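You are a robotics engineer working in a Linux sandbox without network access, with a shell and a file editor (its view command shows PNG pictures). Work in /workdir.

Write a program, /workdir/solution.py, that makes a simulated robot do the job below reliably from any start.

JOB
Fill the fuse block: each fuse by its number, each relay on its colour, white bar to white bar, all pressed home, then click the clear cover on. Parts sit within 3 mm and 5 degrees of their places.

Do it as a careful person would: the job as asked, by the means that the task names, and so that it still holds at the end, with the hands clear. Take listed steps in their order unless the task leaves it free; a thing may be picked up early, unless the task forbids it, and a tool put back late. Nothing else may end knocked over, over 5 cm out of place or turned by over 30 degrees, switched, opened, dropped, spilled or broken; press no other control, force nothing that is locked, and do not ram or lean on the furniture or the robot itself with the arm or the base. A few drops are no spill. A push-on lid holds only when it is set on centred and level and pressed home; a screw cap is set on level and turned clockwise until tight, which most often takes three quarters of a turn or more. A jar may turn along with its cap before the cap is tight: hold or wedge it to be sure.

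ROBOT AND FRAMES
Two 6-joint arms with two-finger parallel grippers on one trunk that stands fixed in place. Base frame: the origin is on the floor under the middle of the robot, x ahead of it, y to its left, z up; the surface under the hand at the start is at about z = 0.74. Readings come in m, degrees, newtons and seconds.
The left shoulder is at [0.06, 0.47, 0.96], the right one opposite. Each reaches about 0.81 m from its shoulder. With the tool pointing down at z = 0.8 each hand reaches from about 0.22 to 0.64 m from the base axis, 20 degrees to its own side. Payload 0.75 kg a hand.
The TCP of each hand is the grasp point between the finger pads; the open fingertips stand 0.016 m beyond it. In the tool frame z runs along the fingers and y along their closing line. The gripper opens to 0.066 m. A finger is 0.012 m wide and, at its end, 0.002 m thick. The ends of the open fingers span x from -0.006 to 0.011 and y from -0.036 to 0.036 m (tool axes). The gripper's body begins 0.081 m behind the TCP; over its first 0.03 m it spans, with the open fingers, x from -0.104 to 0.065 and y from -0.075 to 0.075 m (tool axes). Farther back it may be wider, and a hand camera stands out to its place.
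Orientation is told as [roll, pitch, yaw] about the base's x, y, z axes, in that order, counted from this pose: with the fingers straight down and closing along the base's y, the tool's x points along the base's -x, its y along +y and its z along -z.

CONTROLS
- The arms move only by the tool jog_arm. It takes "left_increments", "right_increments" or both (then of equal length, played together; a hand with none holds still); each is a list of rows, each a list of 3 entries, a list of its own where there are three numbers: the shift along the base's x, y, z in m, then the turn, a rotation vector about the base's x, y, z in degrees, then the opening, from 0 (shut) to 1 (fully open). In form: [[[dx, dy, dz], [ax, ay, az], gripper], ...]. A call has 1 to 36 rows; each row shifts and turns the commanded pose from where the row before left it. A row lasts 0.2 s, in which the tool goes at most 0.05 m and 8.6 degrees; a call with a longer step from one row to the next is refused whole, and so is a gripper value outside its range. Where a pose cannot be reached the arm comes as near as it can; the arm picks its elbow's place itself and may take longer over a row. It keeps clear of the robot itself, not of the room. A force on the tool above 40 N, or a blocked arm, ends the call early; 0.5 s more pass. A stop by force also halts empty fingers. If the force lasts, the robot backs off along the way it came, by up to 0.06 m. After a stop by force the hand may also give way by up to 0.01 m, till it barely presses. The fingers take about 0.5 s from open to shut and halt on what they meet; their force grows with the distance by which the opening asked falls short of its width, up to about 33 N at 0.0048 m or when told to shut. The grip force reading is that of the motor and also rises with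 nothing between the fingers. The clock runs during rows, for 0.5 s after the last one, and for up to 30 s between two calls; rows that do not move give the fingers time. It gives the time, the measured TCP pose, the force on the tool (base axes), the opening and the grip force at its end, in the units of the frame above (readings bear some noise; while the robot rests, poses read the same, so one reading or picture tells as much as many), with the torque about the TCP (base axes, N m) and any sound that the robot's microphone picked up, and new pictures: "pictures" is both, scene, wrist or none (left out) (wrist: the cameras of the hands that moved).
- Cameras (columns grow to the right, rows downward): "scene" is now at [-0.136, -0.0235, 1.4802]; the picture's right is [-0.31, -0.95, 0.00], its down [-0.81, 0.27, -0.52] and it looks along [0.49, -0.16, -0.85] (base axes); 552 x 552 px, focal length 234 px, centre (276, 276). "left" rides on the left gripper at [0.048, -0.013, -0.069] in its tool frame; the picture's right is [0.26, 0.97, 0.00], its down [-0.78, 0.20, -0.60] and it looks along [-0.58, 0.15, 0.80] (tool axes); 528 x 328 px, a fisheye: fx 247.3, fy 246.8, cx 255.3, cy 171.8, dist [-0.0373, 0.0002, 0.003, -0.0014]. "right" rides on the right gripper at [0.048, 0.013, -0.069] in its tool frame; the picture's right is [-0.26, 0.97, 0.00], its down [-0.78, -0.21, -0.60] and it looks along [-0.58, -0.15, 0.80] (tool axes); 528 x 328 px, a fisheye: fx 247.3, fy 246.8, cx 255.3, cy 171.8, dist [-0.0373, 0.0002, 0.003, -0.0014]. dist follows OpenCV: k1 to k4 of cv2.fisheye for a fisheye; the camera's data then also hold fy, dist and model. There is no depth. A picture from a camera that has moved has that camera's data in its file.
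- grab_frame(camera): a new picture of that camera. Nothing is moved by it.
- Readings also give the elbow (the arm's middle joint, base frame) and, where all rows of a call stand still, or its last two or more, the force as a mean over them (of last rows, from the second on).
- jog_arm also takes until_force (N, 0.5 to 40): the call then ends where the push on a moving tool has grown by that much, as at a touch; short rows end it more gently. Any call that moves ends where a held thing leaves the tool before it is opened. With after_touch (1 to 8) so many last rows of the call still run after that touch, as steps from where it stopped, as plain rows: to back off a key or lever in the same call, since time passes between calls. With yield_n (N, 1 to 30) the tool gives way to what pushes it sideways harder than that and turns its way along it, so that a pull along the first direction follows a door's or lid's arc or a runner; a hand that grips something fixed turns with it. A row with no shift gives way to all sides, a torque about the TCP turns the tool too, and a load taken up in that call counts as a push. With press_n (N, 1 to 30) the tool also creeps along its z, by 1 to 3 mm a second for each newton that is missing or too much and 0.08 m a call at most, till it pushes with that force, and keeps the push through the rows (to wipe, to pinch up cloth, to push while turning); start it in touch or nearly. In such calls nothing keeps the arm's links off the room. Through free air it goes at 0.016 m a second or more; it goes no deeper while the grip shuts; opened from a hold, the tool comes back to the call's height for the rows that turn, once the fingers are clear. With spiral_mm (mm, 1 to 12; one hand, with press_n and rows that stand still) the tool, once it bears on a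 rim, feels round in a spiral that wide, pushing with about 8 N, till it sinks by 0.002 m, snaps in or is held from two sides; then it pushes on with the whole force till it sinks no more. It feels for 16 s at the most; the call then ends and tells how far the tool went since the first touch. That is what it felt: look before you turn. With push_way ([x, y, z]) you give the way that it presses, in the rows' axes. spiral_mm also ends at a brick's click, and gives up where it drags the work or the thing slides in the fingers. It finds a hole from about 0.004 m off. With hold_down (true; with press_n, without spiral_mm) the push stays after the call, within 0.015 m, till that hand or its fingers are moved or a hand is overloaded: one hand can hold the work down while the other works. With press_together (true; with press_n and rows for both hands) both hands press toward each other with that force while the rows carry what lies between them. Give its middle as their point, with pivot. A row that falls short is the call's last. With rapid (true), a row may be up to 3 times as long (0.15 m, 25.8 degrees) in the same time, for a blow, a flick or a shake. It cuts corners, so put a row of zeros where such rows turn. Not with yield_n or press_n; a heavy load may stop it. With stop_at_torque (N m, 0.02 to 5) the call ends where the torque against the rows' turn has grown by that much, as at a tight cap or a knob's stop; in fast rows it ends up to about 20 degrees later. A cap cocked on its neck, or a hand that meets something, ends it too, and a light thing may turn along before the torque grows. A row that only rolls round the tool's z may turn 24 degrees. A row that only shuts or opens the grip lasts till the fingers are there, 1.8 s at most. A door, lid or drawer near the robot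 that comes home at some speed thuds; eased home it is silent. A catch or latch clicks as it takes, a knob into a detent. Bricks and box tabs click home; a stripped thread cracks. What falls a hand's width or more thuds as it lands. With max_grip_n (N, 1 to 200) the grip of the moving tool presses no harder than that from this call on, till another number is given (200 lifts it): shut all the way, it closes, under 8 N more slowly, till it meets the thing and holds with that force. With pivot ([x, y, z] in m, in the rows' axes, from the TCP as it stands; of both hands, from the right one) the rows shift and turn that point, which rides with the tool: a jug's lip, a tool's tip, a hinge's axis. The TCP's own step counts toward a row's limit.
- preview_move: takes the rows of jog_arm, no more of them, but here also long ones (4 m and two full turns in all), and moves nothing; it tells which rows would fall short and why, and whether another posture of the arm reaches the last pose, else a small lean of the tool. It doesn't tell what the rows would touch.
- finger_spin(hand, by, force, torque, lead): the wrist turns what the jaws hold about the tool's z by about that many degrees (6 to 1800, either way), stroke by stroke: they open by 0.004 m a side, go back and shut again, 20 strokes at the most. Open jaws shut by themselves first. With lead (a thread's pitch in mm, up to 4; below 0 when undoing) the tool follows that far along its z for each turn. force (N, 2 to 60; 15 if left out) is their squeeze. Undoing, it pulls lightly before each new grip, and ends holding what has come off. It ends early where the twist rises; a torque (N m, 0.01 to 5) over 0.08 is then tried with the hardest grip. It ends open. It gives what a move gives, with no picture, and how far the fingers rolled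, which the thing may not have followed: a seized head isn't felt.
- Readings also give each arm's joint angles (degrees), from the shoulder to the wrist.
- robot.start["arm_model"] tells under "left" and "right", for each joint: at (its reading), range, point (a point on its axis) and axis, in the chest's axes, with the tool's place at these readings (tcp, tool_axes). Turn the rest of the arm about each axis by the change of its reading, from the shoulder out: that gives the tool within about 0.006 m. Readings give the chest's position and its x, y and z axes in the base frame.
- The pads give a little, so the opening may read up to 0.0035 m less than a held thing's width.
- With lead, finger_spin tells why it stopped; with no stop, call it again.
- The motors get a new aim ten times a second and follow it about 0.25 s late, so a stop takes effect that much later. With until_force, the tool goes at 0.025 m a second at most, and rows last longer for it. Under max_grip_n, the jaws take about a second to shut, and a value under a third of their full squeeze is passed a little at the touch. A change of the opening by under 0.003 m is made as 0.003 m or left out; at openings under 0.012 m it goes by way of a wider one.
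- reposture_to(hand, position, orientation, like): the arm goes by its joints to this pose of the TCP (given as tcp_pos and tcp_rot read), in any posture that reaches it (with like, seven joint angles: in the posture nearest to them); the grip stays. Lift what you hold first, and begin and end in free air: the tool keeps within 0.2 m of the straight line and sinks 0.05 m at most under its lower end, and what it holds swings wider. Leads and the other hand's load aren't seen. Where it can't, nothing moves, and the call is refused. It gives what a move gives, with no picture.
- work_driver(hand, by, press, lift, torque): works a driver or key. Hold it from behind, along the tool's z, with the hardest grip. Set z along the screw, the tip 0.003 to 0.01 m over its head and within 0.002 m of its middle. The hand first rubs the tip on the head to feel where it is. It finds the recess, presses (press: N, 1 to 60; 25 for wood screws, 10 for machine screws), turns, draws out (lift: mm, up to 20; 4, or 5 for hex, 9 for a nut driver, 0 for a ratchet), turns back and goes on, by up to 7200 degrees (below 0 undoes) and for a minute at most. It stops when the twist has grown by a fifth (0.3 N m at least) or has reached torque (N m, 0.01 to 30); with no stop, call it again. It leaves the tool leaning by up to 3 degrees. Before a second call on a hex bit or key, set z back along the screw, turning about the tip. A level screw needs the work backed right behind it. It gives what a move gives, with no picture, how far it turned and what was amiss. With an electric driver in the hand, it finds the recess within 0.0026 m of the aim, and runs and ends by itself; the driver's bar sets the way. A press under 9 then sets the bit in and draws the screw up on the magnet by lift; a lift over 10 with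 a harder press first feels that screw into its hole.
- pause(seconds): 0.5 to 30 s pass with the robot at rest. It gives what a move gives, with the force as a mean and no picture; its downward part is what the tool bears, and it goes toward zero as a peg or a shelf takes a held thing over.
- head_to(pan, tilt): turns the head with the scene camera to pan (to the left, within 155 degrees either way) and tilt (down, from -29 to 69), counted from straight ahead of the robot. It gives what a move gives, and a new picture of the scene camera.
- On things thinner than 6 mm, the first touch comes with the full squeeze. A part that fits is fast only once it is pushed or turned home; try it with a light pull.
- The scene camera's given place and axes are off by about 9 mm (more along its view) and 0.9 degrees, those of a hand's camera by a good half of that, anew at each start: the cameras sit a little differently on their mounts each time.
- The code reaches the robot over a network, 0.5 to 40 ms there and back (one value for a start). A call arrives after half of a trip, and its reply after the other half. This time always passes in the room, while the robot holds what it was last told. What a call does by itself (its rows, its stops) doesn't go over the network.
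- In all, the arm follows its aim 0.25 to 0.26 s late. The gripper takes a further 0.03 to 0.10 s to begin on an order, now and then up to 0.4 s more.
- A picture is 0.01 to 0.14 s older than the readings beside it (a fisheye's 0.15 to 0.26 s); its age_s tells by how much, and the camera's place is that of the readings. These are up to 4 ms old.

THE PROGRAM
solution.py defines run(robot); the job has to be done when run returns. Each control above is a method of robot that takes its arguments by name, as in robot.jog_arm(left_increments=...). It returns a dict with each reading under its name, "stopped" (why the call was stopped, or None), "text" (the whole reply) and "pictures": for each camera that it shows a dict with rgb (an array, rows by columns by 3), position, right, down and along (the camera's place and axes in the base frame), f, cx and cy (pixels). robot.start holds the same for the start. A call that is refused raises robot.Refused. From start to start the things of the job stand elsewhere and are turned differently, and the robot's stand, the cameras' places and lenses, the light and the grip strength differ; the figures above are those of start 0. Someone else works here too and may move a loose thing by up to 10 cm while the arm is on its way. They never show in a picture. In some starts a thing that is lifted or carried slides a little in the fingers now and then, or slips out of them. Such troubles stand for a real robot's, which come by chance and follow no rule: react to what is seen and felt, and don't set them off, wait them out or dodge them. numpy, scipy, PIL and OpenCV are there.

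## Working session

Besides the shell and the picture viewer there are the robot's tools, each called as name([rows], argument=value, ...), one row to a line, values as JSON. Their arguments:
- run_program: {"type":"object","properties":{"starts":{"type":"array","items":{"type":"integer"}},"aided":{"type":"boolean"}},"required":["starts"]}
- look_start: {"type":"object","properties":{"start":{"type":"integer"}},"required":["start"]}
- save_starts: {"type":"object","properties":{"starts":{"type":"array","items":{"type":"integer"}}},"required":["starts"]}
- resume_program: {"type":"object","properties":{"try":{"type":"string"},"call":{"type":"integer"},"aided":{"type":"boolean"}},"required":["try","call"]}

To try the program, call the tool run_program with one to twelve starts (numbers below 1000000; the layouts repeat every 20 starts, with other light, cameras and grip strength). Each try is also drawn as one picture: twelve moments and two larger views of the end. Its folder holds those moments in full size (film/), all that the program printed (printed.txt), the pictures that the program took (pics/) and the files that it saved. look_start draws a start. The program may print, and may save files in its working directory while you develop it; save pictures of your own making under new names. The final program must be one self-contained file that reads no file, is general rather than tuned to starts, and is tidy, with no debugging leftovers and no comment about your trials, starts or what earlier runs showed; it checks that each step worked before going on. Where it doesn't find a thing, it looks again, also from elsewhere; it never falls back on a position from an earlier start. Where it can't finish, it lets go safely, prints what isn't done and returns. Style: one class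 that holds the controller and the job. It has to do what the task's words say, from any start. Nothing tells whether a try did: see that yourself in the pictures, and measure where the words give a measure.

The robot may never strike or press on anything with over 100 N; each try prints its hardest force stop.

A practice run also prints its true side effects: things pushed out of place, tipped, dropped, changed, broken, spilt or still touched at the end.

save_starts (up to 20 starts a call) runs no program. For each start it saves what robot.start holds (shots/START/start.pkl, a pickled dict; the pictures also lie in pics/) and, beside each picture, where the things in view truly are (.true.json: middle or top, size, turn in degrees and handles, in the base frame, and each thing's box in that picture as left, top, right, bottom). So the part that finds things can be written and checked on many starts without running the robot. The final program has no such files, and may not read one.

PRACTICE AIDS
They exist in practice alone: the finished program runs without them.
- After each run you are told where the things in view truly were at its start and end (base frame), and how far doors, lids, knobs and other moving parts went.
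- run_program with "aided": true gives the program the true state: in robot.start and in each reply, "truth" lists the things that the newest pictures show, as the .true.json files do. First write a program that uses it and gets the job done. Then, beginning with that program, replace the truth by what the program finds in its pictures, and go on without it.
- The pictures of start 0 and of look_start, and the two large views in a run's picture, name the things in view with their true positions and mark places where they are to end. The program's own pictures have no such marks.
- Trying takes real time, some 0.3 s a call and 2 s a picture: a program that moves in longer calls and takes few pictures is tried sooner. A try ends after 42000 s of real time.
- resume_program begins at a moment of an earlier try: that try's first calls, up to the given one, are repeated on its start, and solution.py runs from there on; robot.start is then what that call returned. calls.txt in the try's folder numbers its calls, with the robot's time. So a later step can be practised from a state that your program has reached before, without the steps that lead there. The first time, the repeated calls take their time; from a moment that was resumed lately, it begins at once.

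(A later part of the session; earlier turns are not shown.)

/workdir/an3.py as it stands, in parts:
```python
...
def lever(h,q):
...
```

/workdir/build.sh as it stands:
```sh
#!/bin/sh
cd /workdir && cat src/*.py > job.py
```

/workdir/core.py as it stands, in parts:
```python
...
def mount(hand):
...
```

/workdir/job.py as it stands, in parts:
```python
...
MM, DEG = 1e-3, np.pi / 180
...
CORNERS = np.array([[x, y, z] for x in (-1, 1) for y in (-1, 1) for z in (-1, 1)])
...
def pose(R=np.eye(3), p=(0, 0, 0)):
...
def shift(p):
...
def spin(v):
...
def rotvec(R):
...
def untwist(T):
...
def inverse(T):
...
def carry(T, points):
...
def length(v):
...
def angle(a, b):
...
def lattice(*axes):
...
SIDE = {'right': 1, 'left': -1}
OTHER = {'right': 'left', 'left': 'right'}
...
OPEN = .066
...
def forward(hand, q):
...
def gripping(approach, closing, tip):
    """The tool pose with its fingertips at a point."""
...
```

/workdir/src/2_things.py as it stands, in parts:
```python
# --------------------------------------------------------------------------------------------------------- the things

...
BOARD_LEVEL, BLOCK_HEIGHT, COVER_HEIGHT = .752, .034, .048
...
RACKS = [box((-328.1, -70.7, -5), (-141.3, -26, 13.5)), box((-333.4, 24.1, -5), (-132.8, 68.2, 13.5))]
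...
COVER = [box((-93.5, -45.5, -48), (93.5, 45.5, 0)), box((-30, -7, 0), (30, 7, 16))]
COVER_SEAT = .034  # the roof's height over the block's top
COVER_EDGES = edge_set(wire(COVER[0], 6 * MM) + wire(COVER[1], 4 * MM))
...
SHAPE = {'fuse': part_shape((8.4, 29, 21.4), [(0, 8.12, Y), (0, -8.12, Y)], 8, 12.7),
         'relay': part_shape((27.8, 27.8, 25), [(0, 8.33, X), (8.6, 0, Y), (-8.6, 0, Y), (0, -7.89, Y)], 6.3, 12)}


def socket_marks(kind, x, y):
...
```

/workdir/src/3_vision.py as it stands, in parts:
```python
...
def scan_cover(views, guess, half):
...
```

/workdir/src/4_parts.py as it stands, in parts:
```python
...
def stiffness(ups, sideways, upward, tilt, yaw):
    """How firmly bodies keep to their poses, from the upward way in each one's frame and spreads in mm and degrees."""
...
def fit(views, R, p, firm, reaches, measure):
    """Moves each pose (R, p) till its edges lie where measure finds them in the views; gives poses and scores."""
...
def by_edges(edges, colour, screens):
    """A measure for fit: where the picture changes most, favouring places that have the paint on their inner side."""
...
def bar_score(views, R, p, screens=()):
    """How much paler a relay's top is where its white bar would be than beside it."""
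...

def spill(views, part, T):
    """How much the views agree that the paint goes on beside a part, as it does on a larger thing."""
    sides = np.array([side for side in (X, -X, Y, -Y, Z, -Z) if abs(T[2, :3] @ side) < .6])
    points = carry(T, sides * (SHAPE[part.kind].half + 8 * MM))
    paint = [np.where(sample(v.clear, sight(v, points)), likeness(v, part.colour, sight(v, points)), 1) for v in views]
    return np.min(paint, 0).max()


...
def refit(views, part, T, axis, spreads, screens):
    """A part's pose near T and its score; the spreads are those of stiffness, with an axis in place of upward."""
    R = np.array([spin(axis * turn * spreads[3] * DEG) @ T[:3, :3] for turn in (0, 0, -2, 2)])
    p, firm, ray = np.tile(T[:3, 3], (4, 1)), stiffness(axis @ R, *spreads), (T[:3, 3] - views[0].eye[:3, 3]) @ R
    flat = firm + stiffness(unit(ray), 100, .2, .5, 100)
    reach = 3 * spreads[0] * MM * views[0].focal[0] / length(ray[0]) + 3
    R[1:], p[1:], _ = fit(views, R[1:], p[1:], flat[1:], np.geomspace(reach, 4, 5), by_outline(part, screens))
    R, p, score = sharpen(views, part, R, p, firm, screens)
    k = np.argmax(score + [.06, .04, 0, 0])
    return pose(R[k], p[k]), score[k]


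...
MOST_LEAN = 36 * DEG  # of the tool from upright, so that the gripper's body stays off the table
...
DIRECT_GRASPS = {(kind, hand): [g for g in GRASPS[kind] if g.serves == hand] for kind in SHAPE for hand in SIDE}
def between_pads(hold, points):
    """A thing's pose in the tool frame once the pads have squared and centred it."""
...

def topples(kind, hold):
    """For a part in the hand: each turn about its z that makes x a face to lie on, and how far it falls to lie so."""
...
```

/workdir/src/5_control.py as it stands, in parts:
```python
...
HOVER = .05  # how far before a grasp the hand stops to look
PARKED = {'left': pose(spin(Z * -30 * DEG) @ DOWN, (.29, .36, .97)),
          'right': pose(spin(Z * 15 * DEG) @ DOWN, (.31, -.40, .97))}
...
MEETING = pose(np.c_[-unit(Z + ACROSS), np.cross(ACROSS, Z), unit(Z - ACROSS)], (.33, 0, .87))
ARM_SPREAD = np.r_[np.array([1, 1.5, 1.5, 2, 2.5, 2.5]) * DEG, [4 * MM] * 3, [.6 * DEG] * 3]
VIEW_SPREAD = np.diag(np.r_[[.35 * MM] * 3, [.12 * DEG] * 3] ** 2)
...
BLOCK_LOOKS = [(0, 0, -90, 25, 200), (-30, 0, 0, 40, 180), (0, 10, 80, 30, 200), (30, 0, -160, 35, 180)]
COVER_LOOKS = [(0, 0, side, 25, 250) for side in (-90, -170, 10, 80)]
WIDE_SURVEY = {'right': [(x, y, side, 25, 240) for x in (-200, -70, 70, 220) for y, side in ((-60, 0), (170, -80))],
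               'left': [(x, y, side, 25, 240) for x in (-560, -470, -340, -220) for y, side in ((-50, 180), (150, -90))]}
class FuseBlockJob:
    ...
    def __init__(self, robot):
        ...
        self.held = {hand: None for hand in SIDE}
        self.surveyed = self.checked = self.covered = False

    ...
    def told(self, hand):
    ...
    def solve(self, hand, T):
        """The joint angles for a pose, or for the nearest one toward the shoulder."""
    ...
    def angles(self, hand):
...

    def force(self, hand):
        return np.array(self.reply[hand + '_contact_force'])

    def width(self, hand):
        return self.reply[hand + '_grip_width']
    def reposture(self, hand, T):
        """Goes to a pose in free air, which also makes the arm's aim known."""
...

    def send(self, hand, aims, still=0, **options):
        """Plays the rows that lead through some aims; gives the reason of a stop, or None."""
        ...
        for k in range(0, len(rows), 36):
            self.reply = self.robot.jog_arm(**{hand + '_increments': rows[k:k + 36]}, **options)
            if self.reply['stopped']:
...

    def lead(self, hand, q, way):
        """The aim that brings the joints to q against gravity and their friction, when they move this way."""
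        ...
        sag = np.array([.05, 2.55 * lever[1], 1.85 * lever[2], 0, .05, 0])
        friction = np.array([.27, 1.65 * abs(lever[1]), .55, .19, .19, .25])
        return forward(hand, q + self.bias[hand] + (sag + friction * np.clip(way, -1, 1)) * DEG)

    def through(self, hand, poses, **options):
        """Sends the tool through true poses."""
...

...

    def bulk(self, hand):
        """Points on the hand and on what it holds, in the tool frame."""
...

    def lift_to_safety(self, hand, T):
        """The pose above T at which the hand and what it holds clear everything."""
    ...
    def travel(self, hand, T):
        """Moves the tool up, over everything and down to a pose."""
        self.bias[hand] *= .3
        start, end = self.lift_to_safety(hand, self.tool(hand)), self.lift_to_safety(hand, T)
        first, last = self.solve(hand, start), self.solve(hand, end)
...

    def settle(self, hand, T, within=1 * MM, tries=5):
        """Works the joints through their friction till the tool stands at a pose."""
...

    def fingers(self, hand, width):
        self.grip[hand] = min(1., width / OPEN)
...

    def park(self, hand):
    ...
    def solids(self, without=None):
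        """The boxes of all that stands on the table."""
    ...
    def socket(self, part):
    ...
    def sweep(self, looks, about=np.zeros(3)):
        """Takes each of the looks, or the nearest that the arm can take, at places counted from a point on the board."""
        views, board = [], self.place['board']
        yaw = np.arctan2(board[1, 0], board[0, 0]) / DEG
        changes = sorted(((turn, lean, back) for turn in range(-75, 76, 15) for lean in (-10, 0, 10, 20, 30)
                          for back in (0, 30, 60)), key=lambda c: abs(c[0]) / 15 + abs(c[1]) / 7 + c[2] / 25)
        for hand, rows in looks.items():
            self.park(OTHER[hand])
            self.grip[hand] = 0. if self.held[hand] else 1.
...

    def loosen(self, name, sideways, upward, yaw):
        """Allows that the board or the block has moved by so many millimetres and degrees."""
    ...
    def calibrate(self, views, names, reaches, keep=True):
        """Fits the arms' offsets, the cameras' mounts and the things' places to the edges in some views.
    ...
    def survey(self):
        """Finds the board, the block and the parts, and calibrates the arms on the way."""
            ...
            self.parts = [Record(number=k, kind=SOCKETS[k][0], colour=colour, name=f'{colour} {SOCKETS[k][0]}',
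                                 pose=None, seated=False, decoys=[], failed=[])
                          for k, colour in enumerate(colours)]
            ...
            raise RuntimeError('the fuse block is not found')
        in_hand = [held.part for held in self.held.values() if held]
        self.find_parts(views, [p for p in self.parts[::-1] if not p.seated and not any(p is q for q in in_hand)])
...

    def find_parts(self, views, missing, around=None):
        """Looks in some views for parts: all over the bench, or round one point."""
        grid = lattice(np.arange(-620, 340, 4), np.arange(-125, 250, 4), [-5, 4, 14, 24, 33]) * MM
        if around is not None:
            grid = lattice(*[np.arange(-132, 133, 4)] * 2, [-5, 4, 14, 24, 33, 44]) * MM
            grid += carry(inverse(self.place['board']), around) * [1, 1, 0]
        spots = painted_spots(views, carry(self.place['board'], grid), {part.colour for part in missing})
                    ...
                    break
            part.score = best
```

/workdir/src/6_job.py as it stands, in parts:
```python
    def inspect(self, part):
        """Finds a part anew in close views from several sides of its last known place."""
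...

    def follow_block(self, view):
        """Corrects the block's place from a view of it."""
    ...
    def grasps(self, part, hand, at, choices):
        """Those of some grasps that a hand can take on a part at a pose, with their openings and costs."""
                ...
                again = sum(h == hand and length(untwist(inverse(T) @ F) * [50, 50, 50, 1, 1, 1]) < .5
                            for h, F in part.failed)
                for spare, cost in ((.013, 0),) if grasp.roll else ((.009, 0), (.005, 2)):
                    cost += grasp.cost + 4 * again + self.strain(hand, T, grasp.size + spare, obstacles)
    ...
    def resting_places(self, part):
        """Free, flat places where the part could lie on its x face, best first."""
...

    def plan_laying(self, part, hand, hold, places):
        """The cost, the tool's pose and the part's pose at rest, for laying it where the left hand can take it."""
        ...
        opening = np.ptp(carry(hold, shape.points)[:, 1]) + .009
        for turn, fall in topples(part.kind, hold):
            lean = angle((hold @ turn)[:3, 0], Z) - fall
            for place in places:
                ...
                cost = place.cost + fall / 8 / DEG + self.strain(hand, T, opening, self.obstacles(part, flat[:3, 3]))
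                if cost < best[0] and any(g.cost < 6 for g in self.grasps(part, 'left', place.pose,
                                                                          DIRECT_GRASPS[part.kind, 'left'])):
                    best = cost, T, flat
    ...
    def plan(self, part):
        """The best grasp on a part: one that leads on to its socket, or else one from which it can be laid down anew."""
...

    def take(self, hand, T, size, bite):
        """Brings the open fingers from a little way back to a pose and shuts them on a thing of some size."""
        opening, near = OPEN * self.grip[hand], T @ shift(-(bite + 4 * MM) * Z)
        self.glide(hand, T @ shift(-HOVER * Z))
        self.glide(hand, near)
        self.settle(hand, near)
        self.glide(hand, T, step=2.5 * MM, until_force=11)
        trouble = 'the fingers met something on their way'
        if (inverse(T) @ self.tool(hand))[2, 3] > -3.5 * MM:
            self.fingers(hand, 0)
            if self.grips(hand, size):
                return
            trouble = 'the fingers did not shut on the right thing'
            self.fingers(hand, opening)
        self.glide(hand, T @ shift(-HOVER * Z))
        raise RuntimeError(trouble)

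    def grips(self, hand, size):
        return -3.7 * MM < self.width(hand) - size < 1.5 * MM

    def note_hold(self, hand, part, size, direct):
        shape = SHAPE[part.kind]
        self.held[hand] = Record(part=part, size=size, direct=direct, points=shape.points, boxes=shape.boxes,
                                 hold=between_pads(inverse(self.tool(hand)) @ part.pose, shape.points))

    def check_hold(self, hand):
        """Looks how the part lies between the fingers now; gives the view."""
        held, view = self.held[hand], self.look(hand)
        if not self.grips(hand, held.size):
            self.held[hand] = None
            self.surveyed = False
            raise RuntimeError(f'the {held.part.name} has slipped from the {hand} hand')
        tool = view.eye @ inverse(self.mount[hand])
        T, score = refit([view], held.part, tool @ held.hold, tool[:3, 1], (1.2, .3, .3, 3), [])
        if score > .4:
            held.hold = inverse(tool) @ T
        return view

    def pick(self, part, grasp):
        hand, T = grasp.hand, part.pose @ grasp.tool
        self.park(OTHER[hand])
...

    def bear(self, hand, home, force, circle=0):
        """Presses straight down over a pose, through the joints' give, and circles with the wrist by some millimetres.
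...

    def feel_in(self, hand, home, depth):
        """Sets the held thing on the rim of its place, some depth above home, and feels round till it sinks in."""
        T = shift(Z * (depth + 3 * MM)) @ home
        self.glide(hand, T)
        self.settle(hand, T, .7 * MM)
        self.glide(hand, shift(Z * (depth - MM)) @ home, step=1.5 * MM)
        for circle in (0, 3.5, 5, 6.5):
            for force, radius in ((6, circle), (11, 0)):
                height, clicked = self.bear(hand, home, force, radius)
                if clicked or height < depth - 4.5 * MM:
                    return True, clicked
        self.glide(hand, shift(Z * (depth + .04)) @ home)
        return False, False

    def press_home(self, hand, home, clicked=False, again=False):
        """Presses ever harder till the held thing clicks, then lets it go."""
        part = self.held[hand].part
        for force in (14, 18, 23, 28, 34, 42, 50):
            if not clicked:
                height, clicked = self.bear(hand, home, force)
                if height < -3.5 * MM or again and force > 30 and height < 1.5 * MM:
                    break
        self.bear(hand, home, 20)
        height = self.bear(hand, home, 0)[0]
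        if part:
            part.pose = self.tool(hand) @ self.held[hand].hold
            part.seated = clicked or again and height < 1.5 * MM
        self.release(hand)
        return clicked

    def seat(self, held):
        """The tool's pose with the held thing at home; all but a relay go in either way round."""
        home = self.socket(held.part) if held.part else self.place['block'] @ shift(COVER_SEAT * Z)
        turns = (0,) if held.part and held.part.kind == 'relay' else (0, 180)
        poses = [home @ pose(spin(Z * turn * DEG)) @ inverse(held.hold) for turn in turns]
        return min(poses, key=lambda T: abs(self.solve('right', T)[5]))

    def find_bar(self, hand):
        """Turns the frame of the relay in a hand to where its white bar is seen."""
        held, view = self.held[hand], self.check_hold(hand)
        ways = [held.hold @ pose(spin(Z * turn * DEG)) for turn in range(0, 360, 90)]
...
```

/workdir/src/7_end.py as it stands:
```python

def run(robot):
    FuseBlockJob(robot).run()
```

```bash
cd /workdir && cp -r src src_v1 && python3 - <<'E'
def sub(s,a,b):
    assert s.count(a)==1,(s.count(a),a); return s.replace(a,b)
def between(s,a,b,new):
    i=s.index(a); j=s.index(b,i); return s[:i]+new+s[j:]
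s=open('src/5_control.py').read()
s=sub(s,"self.surveyed = self.checked = self.covered = False","self.surveyed = self.covered = False\n        self.setbacks = 0")
s=sub(s,'''    def force(self, hand):
        return np.array(self.reply[hand + '_contact_force'])

''','')
s=sub(s,"friction = np.array([.27, 1.65 * abs(lever[1]), .55, .19, .19, .25])","friction = np.array([.27, 1.6 * abs(lever[1]), .45, .15, .13, .22])")
s=between(s,"    def through(","    def bulk(",'''    def learn(self, hand, goal, moved_joints):
        self.bias[hand] += .4 * moved_joints * np.clip(goal - self.angles(hand), -.6 * DEG, .6 * DEG)

    def through(self, hand, poses):
        """Sends the tool through true poses; gives the reason of a stop, or None."""
        path = [self.angles(hand)] + [self.solve(hand, T) - self.offset[hand] for T in poses]
        ways = [(q - path[max(k - 5, 0)]) / (.1 * DEG) for k, q in enumerate(path)]
        stop = self.send(hand, [self.lead(hand, q, way) for q, way in zip(path[1:], ways[1:])])
        self.learn(hand, path[-1], (np.abs(ways[-1]) > 1) & (not stop))
        return stop

    def glide(self, hand, T, step=.01):
        """Moves the tool along a straight line."""
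        start = self.tool(hand)
        way, turn = T[:3, 3] - start[:3, 3], rotvec(T[:3, :3] @ start[:3, :3].T)
        count = int(max(length(way) / step, length(turn) / (6 * DEG))) + 1
        self.through(hand, [pose(spin(turn * t) @ start[:3, :3], start[:3, 3] + way * t)
                            for t in np.arange(1, count + 1) / count])

    def feed(self, hand, T, way):
        """Moves the tool to a pose in short steps along a way, till something stops it; gives how much is left."""
        def left():
            return (T[:3, 3] - self.tool(hand)[:3, 3]) @ way

        for back in np.linspace(left(), 0, int(abs(left()) / (4.5 * MM)) + 2)[1:]:
            for _ in range(2):
                self.glide(hand, shift(-back * way) @ T)
                if left() < back + (3 if back else 1.5) * MM:
                    break
            else:
                break
        return left()

''')
s=sub(s,"        self.bias[hand] *= .3\n","")
s=between(s,"    def settle(","    def fingers(",'''    def settle(self, hand, T, within):
        """Works the joints through their friction till the tool stands at a pose."""
        goal = self.solve(hand, T) - self.offset[hand]
        for _ in range(5):
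            off = untwist(inverse(T) @ self.tool(hand))
            if length(off[:3] * [1, 1, .5]) < within and length(off[3:]) < DEG:
                return
            wrong = goal - self.angles(hand)
            moving = np.abs(wrong) > np.array([.07, .07, .07, .2, .15, .3]) * DEG
            aim = np.where(moving, self.solve(hand, self.lead(hand, goal, np.sign(wrong))),
                           self.solve(hand, self.aim[hand]))
            stop = self.send(hand, [forward(hand, aim)])
            if stop:
                raise RuntimeError(f'the {hand} arm was stopped: {stop}')
            self.learn(hand, goal, moving)

''')
s=sub(s,"    def send(self, hand, aims, still=0, **options):","    def send(self, hand, aims, still=0, pictures='none'):")
s=sub(s,"rows[k:k + 36]}, **options)","rows[k:k + 36]}, pictures=pictures)")
s=sub(s,'''        """Takes each of the looks, or the nearest that the arm can take, at places counted from a point on the board."""
        views, board = [], self.place['board']
        yaw = np.arctan2(board[1, 0], board[0, 0]) / DEG
''','''        """Takes each of the looks, or the nearest that the arm can take, at places counted from a point on the board.

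        After each setback they are taken from a somewhat different side.
        """
        views, board = [], self.place['board']
        yaw = np.arctan2(board[1, 0], board[0, 0]) / DEG + (0, 20, -20)[self.setbacks % 3]
''')
s=sub(s,"pose=None, seated=False, decoys=[], failed=[])","pose=None, lead=0, seated=False, checked=False, decoys=[], failed=[])")
s=between(s,"        in_hand = [held.part","    def find_parts(",'''        loose = [part for part in self.parts[::-1]
                 if not part.seated and not any(held and held.part is part for held in self.held.values())]
        self.find_parts(views, loose)
        missing = [part for part in loose if part.pose is None]
        if missing:
            self.find_parts(views + self.sweep(WIDE_SURVEY), missing)
        self.surveyed = True

''')
s=sub(s,'''        grid = lattice(np.arange(-620, 340, 4), np.arange(-125, 250, 4), [-5, 4, 14, 24, 33]) * MM
        if around is not None:
            grid = lattice(*[np.arange(-132, 133, 4)] * 2, [-5, 4, 14, 24, 33, 44]) * MM
''','''        levels = [-5, 4, 14, 24, 33, 44]
        grid = lattice(np.arange(-620, 340, 4), np.arange(-125, 250, 4), levels) * MM
        if around is not None:
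            grid = lattice(*[np.arange(-132, 133, 4)] * 2, levels) * MM
''')
s=sub(s,"            part.score = best\n","\n")
open('src/5_control.py','w').write(s)

s=open('src/4_parts.py').read()
s=sub(s,'''def spill(''','''def bar_evidence(views, T):
    """For each quarter turn of a relay's pose, how well its white bar shows where it then belongs."""
    ways = T @ QUARTER_TURNS
    return sum(bar_score([view], ways[:, :3, :3], ways[:, :3, 3]) for view in views)


def spill(''')
s=sub(s,"k = np.argmax(score + [.06, .04, 0, 0])","k = np.argmax(score + [.09, .04, 0, 0])")
s=between(s,"def topples(","\n\n\n",'''def topples(kind, hold, anyhow=False):
    """For a part in the hand: each turn about its z that makes x a face to lie on, and how far it falls to lie so."""
    for turn in QUARTER_TURNS[::1 if kind == 'relay' else 2]:
        fall = max(0, angle((hold @ turn)[:3, 0], Z) - MOST_LEAN)
        if fall < (90 if anyhow else 27 if kind == 'relay' else 58) * DEG:
            yield turn, fall''')
open('src/4_parts.py','w').write(s)
s=open('src/2_things.py').read()
s=sub(s,'''4), 6.3, 12)}''' if 0 else ''', 6.3, 12)}
''',''', 6.3, 12)}
QUARTER_TURNS = np.array([pose(spin(Z * turn * DEG)) for turn in range(0, 360, 90)])
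''')
open('src/2_things.py','w').write(s)

s=open('src/6_job.py').read()
s=between(s,"    def follow_block(","    # ------",'''    def follow_block(self, views, sideways, least=.3):
        """Corrects the block's place from views of it, if it has moved by no more than some millimetres."""
        self.loosen('block', sideways, .1, .7 * sideways)
        if self.calibrate(views, ['block'], (6, 4, 3, 2, 2))['block'] < least:
            self.surveyed = False
            raise RuntimeError('the fuse block is not where it was')

    def on_board(self, T):
        return carry(inverse(self.place['board']), T[:3, 3])

''')
s=sub(s,"((.013, 0),) if grasp.roll else ((.009, 0), (.005, 2))","((.013, 0),) if grasp.roll else ((.015, 0), (.009, .8), (.005, 2.8))")
s=sub(s,"    def plan_laying(self, part, hand, hold, places):","    def plan_laying(self, part, hand, hold, places, anyhow=False):")
s=sub(s,"        for turn, fall in topples(part.kind, hold):\n            lean","        for turn, fall in topples(part.kind, hold, anyhow):\n            lean")
s=sub(s,'''                if cost < best[0] and any(g.cost < 6 for g in self.grasps(part, 'left', place.pose,
                                                                          DIRECT_GRASPS[part.kind, 'left'])):''','''                if cost < best[0] and (anyhow or any(g.cost < 7 for g in self.grasps(
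                        part, 'left', place.pose, DIRECT_GRASPS[part.kind, 'left']))):''')
s=between(s,"    def take(","    def bear(",'''    def take(self, hand, T, size, bite):
        """Brings the open fingers from a little way back to a pose and shuts them on a thing of some size."""
        opening, near = OPEN * self.grip[hand], T @ shift(-(bite + 4 * MM) * Z)
        self.glide(hand, T @ shift(-HOVER * Z))
        self.glide(hand, near)
        self.settle(hand, near, 1.2 * MM)
        trouble = 'the fingers met something on their way'
        if self.feed(hand, T, T[:3, 2]) < 4 * MM:
            self.fingers(hand, 0)
            if self.grips(hand, size):
                return
            trouble = 'the fingers did not shut on the right thing'
            self.fingers(hand, opening)
        self.glide(hand, T @ shift(-HOVER * Z))
        raise RuntimeError(trouble)

    def grips(self, hand, size):
        return -3.7 * MM < self.width(hand) - size < 1.5 * MM

    def note_hold(self, hand, part, size, direct, views):
        """Notes how a hand holds a part that it has just seen in some views."""
        shape = SHAPE[part.kind]
        self.held[hand] = Record(part=part, size=size, direct=direct, points=shape.points, boxes=shape.boxes, tries=0,
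                                 hold=between_pads(inverse(self.tool(hand)) @ part.pose, shape.points),
                                 bars=bar_evidence(views, part.pose) + [.15, 0, 0, 0])

    def check_grip(self, hand):
        held = self.held[hand]
        if held and not self.grips(hand, held.size):
            self.held[hand], self.surveyed = None, False
            raise RuntimeError(f'the {held.part.name if held.part else "cover"} has slipped from the {hand} hand')

    def check_hold(self, hand, bar=False):
        """Looks how the part lies between the fingers now, and if asked where its bar is; gives the view."""
        held, view = self.held[hand], self.look(hand)
        self.check_grip(hand)
        tool = view.eye @ inverse(self.mount[hand])
        best, was = .48, tool @ held.hold
        for spreads in ((1.2, .3, .3, 3), (3.5, .3, .3, 9)):
            T, score = refit([view], held.part, was, tool[:3, 1], spreads, [])
            if score > best:
                best, held.hold = score + .1, inverse(tool) @ T
            if score > .62:
                break
        held.bars += bar * bar_evidence([view], tool @ held.hold)
        return view

    def pick(self, part, grasp):
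        hand, T = grasp.hand, part.pose @ grasp.tool
        self.park(OTHER[hand])
        self.grip[hand] = grasp.opening / OPEN
        part.failed.append((hand, T))
        self.travel(hand, T @ shift([-.012, 0, -HOVER - .005]))
        views = [self.look(hand)]
        seen, score = refit(views, part, part.pose, Z, (2, .3, .5, 3), self.solids(part))
        if score < .3:
            raise RuntimeError(f'the {part.name} is not where it was')
        part.pose = seen
        self.take(hand, seen @ grasp.tool, grasp.size, grasp.bite)
        self.note_hold(hand, part, grasp.size, grasp.serves == hand, views)
        off = inverse(self.socket(part)) @ seen
        if self.held[hand].direct and length(off[:2, 3]) < 3 * MM and off[2, 3] < 8 * MM and off[2, 2] > .98:
            self.seat_part(hand, shift(-off[2, 3] * Z) @ self.tool(hand), again=True)
        else:
            part.pose = None
            self.glide(hand, shift(HOVER * Z) @ self.tool(hand), step=6 * MM)
            self.check_hold(hand, bar=True)
            part.failed.pop()

    def release(self, hand):
        """Opens the fingers a little and draws them back."""
        self.fingers(hand, self.held[hand].size + .008)
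        self.held[hand] = None
        self.glide(hand, self.tool(hand) @ shift(-HOVER * Z), step=6 * MM)

    def put_down(self, hand, T):
        self.glide(hand, shift(8 * MM * Z) @ T)
        self.settle(hand, shift(8 * MM * Z) @ T, 2 * MM)
        self.feed(hand, T, -Z)
        self.release(hand)

    def lay(self, hand):
        """Lays the part in a hand flat at a free place, if may be where the left hand can take it from the side."""
        held, part = self.held[hand], self.held[hand].part
        self.park(OTHER[hand])
        places = self.resting_places(part)
        for look in (True, False):
            _, T, flat = self.plan_laying(part, hand, held.hold, places)
            if T is None:
                _, T, flat = self.plan_laying(part, hand, held.hold, places, anyhow=True)
            if T is None:
                raise RuntimeError(f'there is no place to lay the {part.name} down')
            self.travel(hand, shift(.035 * Z) @ T)
            if look:
                before = held.hold
                self.check_hold(hand)
                if length(untwist(inverse(before) @ held.hold) * [1, 1, 1, .025, .025, .025]) < 2 * MM:
                    break
        self.put_down(hand, T)
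        part.pose = flat

    def hand_over(self):
        """The right hand takes the part from the top while the left holds it from the side."""
        held, part = self.held['left'], self.held['left'].part
        half = SHAPE[part.kind].half
        self.park('right')
        turn = max(QUARTER_TURNS, key=lambda t: (held.hold @ t)[2, 0])
        meeting = MEETING @ inverse(turn)
        self.travel('left', meeting @ inverse(held.hold))
        self.check_hold('left')
        part.pose = self.tool('left') @ held.hold
        grasp, size = turn @ FROM_THE_TOP, 2 * half @ np.abs(turn[:3, 0])
        self.grip['right'] = (size + .013) / OPEN
        try:
            self.travel('right', part.pose @ grasp @ shift(-2 * HOVER * Z))
            views = []
            for aside in (-.045, -.008):
                self.glide('right', part.pose @ grasp @ shift([aside, 0, -HOVER]))
                views.append(self.look('right'))
            part.pose, score = refit(views, part, part.pose, meeting[:3, :3] @ turn[:3, 1], (3, 3, .7, 3), [])
            if score < .35:
                raise RuntimeError(f'the right hand does not see the {part.name}')
            self.take('right', part.pose @ grasp, size, half[2])
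            self.note_hold('right', part, size, True, views)
            self.fingers('left', held.size + .016)
            self.held['left'] = None
        finally:
            part.pose = None
            self.glide('right', self.tool('right') @ shift(-1.5 * HOVER * Z))
        self.park('left')
        self.check_hold('right', bar=True)

''')
s=between(s,"    def feel_in(","def run(robot)",'''    def feel_in(self, hand, home, depth):
        """Sets the held thing on the rim of its place, some depth above home, and feels round till it sinks in.

        Gives whether it went in, and whether it has clicked already.
        """
        T = shift(Z * (depth + 3 * MM)) @ home
        if self.feed(hand, T, -Z) < 6 * MM:
            self.settle(hand, T, .8 * MM)
            self.glide(hand, shift(Z * (depth - MM)) @ home, step=1.5 * MM)
            for circle in (0, 3.5, 5, 6.5):
                for force, radius in ((6, circle), (11, 0)):
                    height, clicked = self.bear(hand, home, force, radius)
                    if clicked or height < depth - 4.5 * MM:
                        return True, clicked
        self.glide(hand, shift(Z * (depth + .04)) @ home)
        return False, False

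    def press_home(self, hand, home, clicked, again):
        """Presses ever harder till the held thing clicks, then lets it go; gives whether it is home.

        A thing that is pressed again may have clicked before: it is home if it stays down under a firm push.
        """
        for force in (14, 18, 23, 28, 34, 42, 50):
            if not clicked:
                height, clicked = self.bear(hand, home, force)
                if height < -5 * MM and not clicked:
                    self.surveyed = False
                    raise RuntimeError('there is no socket under the hand')
                clicked = clicked or again and force > 40 and height < 1.5 * MM
        self.bear(hand, home, 20)
        self.bear(hand, home, 0)
        self.release(hand)
        return clicked

    def seat(self, held):
        """The tool's pose with the held thing at home; all but a relay go in either way round."""
        home = self.socket(held.part) if held.part else self.place['block'] @ shift(COVER_SEAT * Z)
        turns = [QUARTER_TURNS[held.bars.argmax()]] if held.part and held.part.kind == 'relay' else QUARTER_TURNS[::2]
        return min((home @ inverse(held.hold @ turn) for turn in turns), key=lambda T: abs(self.solve('right', T)[5]))

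    def seat_part(self, hand, home, clicked=False, again=False):
        part = self.held[hand].part
        part.seated = self.press_home(hand, home, clicked, again)
        part.checked, part.pose = part.seated and again, self.socket(part)
        if not part.seated:
            part.failed.append((None, part.pose))
            raise RuntimeError(f'the {part.name} did not click home')

    def insert(self):
        """Feels the part in the right hand into its socket and presses it home."""
        hand, held = 'right', self.held['right']
        part, pins = held.part, SHAPE[held.part.kind].pin_length
        self.park('left')
        if held.tries > 1:
            self.travel(hand, MEETING @ FROM_THE_TOP)
            self.check_hold(hand, bar=True)
        self.travel(hand, shift(Z * (pins + .04)) @ self.seat(held))
        self.follow_block([self.check_hold(hand)], .7, .3 if held.tries == 1 else .2)
        self.glide(hand, shift(Z * (pins + .01)) @ self.seat(held))
        self.follow_block([self.check_hold(hand)], .5, .2)
        entered, clicked = self.feel_in(hand, self.seat(held), pins)
        if not entered:
            held.bars[held.bars.argmax()] -= .4
            raise RuntimeError(f'the {part.name} did not find its socket')
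        self.seat_part(hand, self.seat(held), clicked)

    def check_seats(self):
        """Looks whether every part sits level and right down in its socket."""
        views = self.sweep({'right': BLOCK_LOOKS}, self.on_board(self.place['block']))
        self.follow_block(views, 1)
        for part in self.parts:
            if not part.checked:
                T, score = refit(views, part, self.socket(part), Z, (1, 3, 2, 2), self.solids(part)[len(RACKS):])
                off = untwist(inverse(self.socket(part)) @ T)
                part.seated = part.checked = score > .4 and length(off[:3]) < 2.2 * MM and length(off[3:]) < 4 * DEG
                if not part.seated:
                    print(f'The {part.name} does not look seated.')
                    part.failed.append((None, T))

    def fit_cover(self, views, T, axis, spreads, reaches):
        R, p, score = fit(views, T[None, :3, :3], T[None, :3, 3], stiffness(axis @ T[None, :3, :3], *spreads), reaches,
                          by_edges(COVER_EDGES, None, self.solids()))
        return pose(R[0], p[0]), score[0]

    def find_cover(self):
        """Looks for the cover on the board beside the block, then on the block and further afield."""
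        best, views = (None, .42), []
        for x, y in ((.24, 0), self.on_board(self.place['block'])[:2], (.24, .12)):
            views += self.sweep({'right': COVER_LOOKS}, np.array([x, y, COVER_HEIGHT]))
            for level in (0, -.012, .02, .034, .052):
                rough = scan_cover(views[-4:], self.place['board'] @ shift([x, y, COVER_HEIGHT + level]), .24)
                T, score = self.fit_cover(views[-4:], rough, Z, (4, 5, 6, 3) if level > 0 else (4, .3, .2, 3),
                                          (6, 5, 4, 3, 2, 2))
                beside = length(T[:2, 3] - self.place['block'][:2, 3]) > .1
                if beside == (level <= 0) and score - .06 * (level > 0) > best[1]:
                    best = T, score
            if best[0] is not None:
                return best[0]
        raise RuntimeError('the cover is not found')

    def close_cover(self):
        """Takes the cover by its handle and clicks it onto the block."""
        hand, size, cover = 'right', 2 * COVER[1].half[1], self.find_cover()
        grasp = min((gripping(-Z, side * Y, 3 * MM * Z) for side in (-1, 1)),
                    key=lambda g: abs(self.solve(hand, cover @ g)[5]))
        self.grip[hand] = (size + .02) / OPEN
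        self.travel(hand, cover @ grasp @ shift([-.012, 0, -HOVER]))
        cover, score = self.fit_cover([self.look(hand)], cover, Z, (1.5, .2, .1, 1), (5, 4, 3, 2, 2))
        if score < .25:
            raise RuntimeError('the cover is not where it was')
        self.take(hand, cover @ grasp, size, .013)
        points = carry(COVER[0].pose, CORNERS * COVER[0].half)
        held = self.held[hand] = Record(part=None, size=size, boxes=COVER, points=points, origin=self.tool(hand),
                                        hold=between_pads(inverse(self.tool(hand)) @ cover, points))
        off = untwist(inverse(self.seat(held)) @ self.tool(hand))
        again, clicked = length(off[:2]) < 4 * MM and abs(off[2]) < 8 * MM, False
        if not again:
            self.travel(hand, shift(.05 * Z) @ self.seat(held))
            view = self.look(hand)
            self.check_grip(hand)
            tool = view.eye @ inverse(self.mount[hand])
            T, score = self.fit_cover([view], tool @ held.hold, tool[:3, 1], (1.5, .3, .3, 3), (8, 6, 4, 3, 2))
            if score > .42:
                held.hold = inverse(tool) @ T
            entered, clicked = self.feel_in(hand, self.seat(held), .014)
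            if not entered:
                self.surveyed = False
                raise RuntimeError('the cover did not go over the block')
        if not self.press_home(hand, self.seat(held), clicked, again):
            raise RuntimeError('the cover did not click home')
        home = self.place['block'] @ shift(COVER_SEAT * Z)
        views = self.sweep({hand: COVER_LOOKS[::2]}, self.on_board(home))
        T, score = self.fit_cover(views, home, Z, (2, 3, 2, 1), (6, 5, 4, 3, 2, 2))
        off = untwist(inverse(home) @ T)
        self.covered = again or score > .35 and length(off[:3]) < 3.5 * MM and length(off[3:]) < 2.5 * DEG
        if not self.covered:
            raise RuntimeError('the cover does not look seated')

    def put_away(self, hand):
        """Lays down the part in a hand, or puts the cover back where it stood."""
        if self.held[hand].part:
            self.lay(hand)
        else:
            self.travel(hand, shift(.02 * Z) @ self.held[hand].origin)
            self.put_down(hand, self.held[hand].origin)

    # --------------------------------------------------------------------------------------------------------- the job

    def go_on_with(self, hand):
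        """Takes what a hand holds one stage nearer to its socket."""
        held = self.held[hand]
        held.tries += 1
        if held.tries > 3:
            held.part.failed.append((None, None))
        if not held.direct or held.tries > 3:
            self.lay(hand)
        elif hand == 'left':
            self.hand_over()
        else:
            self.insert()

    def fetch(self, part):
        if part.failed or part.pose[2, 2] < .999:
            self.inspect(part)
        grasp = self.plan(part)
        if grasp is None:
            part.failed.append((None, None))
            raise RuntimeError(f'the {part.name} cannot be grasped as it lies')
        self.pick(part, grasp)

    def step(self):
        """Does what comes next."""
        for hand in SIDE:
            self.check_grip(hand)
        hand = next((hand for hand in SIDE if self.held[hand]), None)
        left = sorted((part for part in self.parts if not part.seated), key=lambda part: len(part.failed) // 2)
        known = [part for part in left if part.pose is not None]
        if hand and not self.held[hand].part:
            self.put_away(hand)
        elif not self.surveyed:
            self.survey()
        elif hand:
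            self.go_on_with(hand)
        elif known:
            self.fetch(known[0])
        elif left:
            self.surveyed = False
            raise RuntimeError('not found: ' + ', '.join(part.name for part in left))
        elif not all(part.checked for part in self.parts):
            self.check_seats()
        else:
            self.close_cover()

    def recover(self):
        """Lifts both hands clear and makes their aims known again."""
        for hand in SIDE:
            rise = self.lift_to_safety(hand, self.tool(hand))[2, 3] - self.tool(hand)[2, 3]
            if rise > 0:
                self.send(hand, [shift(Z * (rise + .005)) @ self.aim[hand]])
            self.reposture(hand, self.told(hand))

    def attempt(self, action, *arguments):
        """Runs an action, and frees the arms if it fails; gives whether it worked."""
        try:
            action(*arguments)
            return True
        except (RuntimeError, self.robot.Refused) as trouble:
            print(f'Setback: {trouble}.')
            self.setbacks += 1
            if action != self.recover:
                self.attempt(self.recover)
            return False

    def run(self):
        for hand in SIDE:
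            self.attempt(self.reposture, hand, PARKED[hand])
        for _ in range(MOST_STEPS):
            if self.covered or self.setbacks >= MOST_SETBACKS:
                break
            self.attempt(self.step)
        for hand in SIDE:
            if self.held[hand] and not any(self.attempt(self.put_away, hand) for _ in range(2)):
                self.attempt(self.release, hand)
            self.attempt(self.park, hand)
        undone = [part.name for part in self.parts if not part.seated] if self.parts else ['fuses and relays']
        print('The block is filled and covered.' if self.covered else 'Not in place: ' + ', '.join(undone + ['cover']))


''')
s=sub(s,"part.failed)\n","part.failed)\n") if 0 else s
open('src/6_job.py','w').write(s)
s=open('src/5_control.py').read()
s=sub(s,"ARM_SPREAD =","FROM_THE_TOP = gripping(-Z, -X, np.zeros(3))\nMOST_STEPS, MOST_SETBACKS = 150, 12\nARM_SPREAD =")
open('src/5_control.py','w').write(s)
E
tail -5 src/6_job.py; cat src/7_end.py; ./build.sh; python3 -c "import job"; grep -n "failed" src/6_job.py | head -20
```

```text
                self.step()
            except (RuntimeError, self.robot.Refused) as trouble:
                print('Setback:', trouble)
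                setbacks += 1
                self.recover()


def run(robot):
    FuseBlockJob(robot).run()
47:                            for h, F in part.failed)
156:        part.failed.append((hand, T))
170:        part.failed.pop()
305:            part.failed.append((None, part.pose))
319:                part.seated, part.pose = len(part.failed) > 2 and score > .4, T
320:                part.failed.append((None, T))
362:        left = sorted((part for part in self.parts if not part.seated), key=lambda part: len(part.failed) // 2)
374:            if part.failed or part.pose[2, 2] < .999:
378:                part.failed.append((None, part.pose))Traceback (most recent call last):
  File "<stdin>", line 271, in <module>
  File "<stdin>", line 4, in between
ValueError: substring not found
```

```bash
cd /tmp/bash_jobs.$UID/ && ls -t | head -3; d=$(ls -t | sed -n 2p); ls -la $d; grep -l "def go_on_with" -r /tmp 2>/dev/null | head
```

```text
cb0e5f67d652
total 12
drwx------ 3 agent agent 4096 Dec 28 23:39 .
drwxrwxrwt 4 root  root  4096 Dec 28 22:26 ..
drwx------ 2 agent agent 4096 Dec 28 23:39 cb0e5f67d652
```

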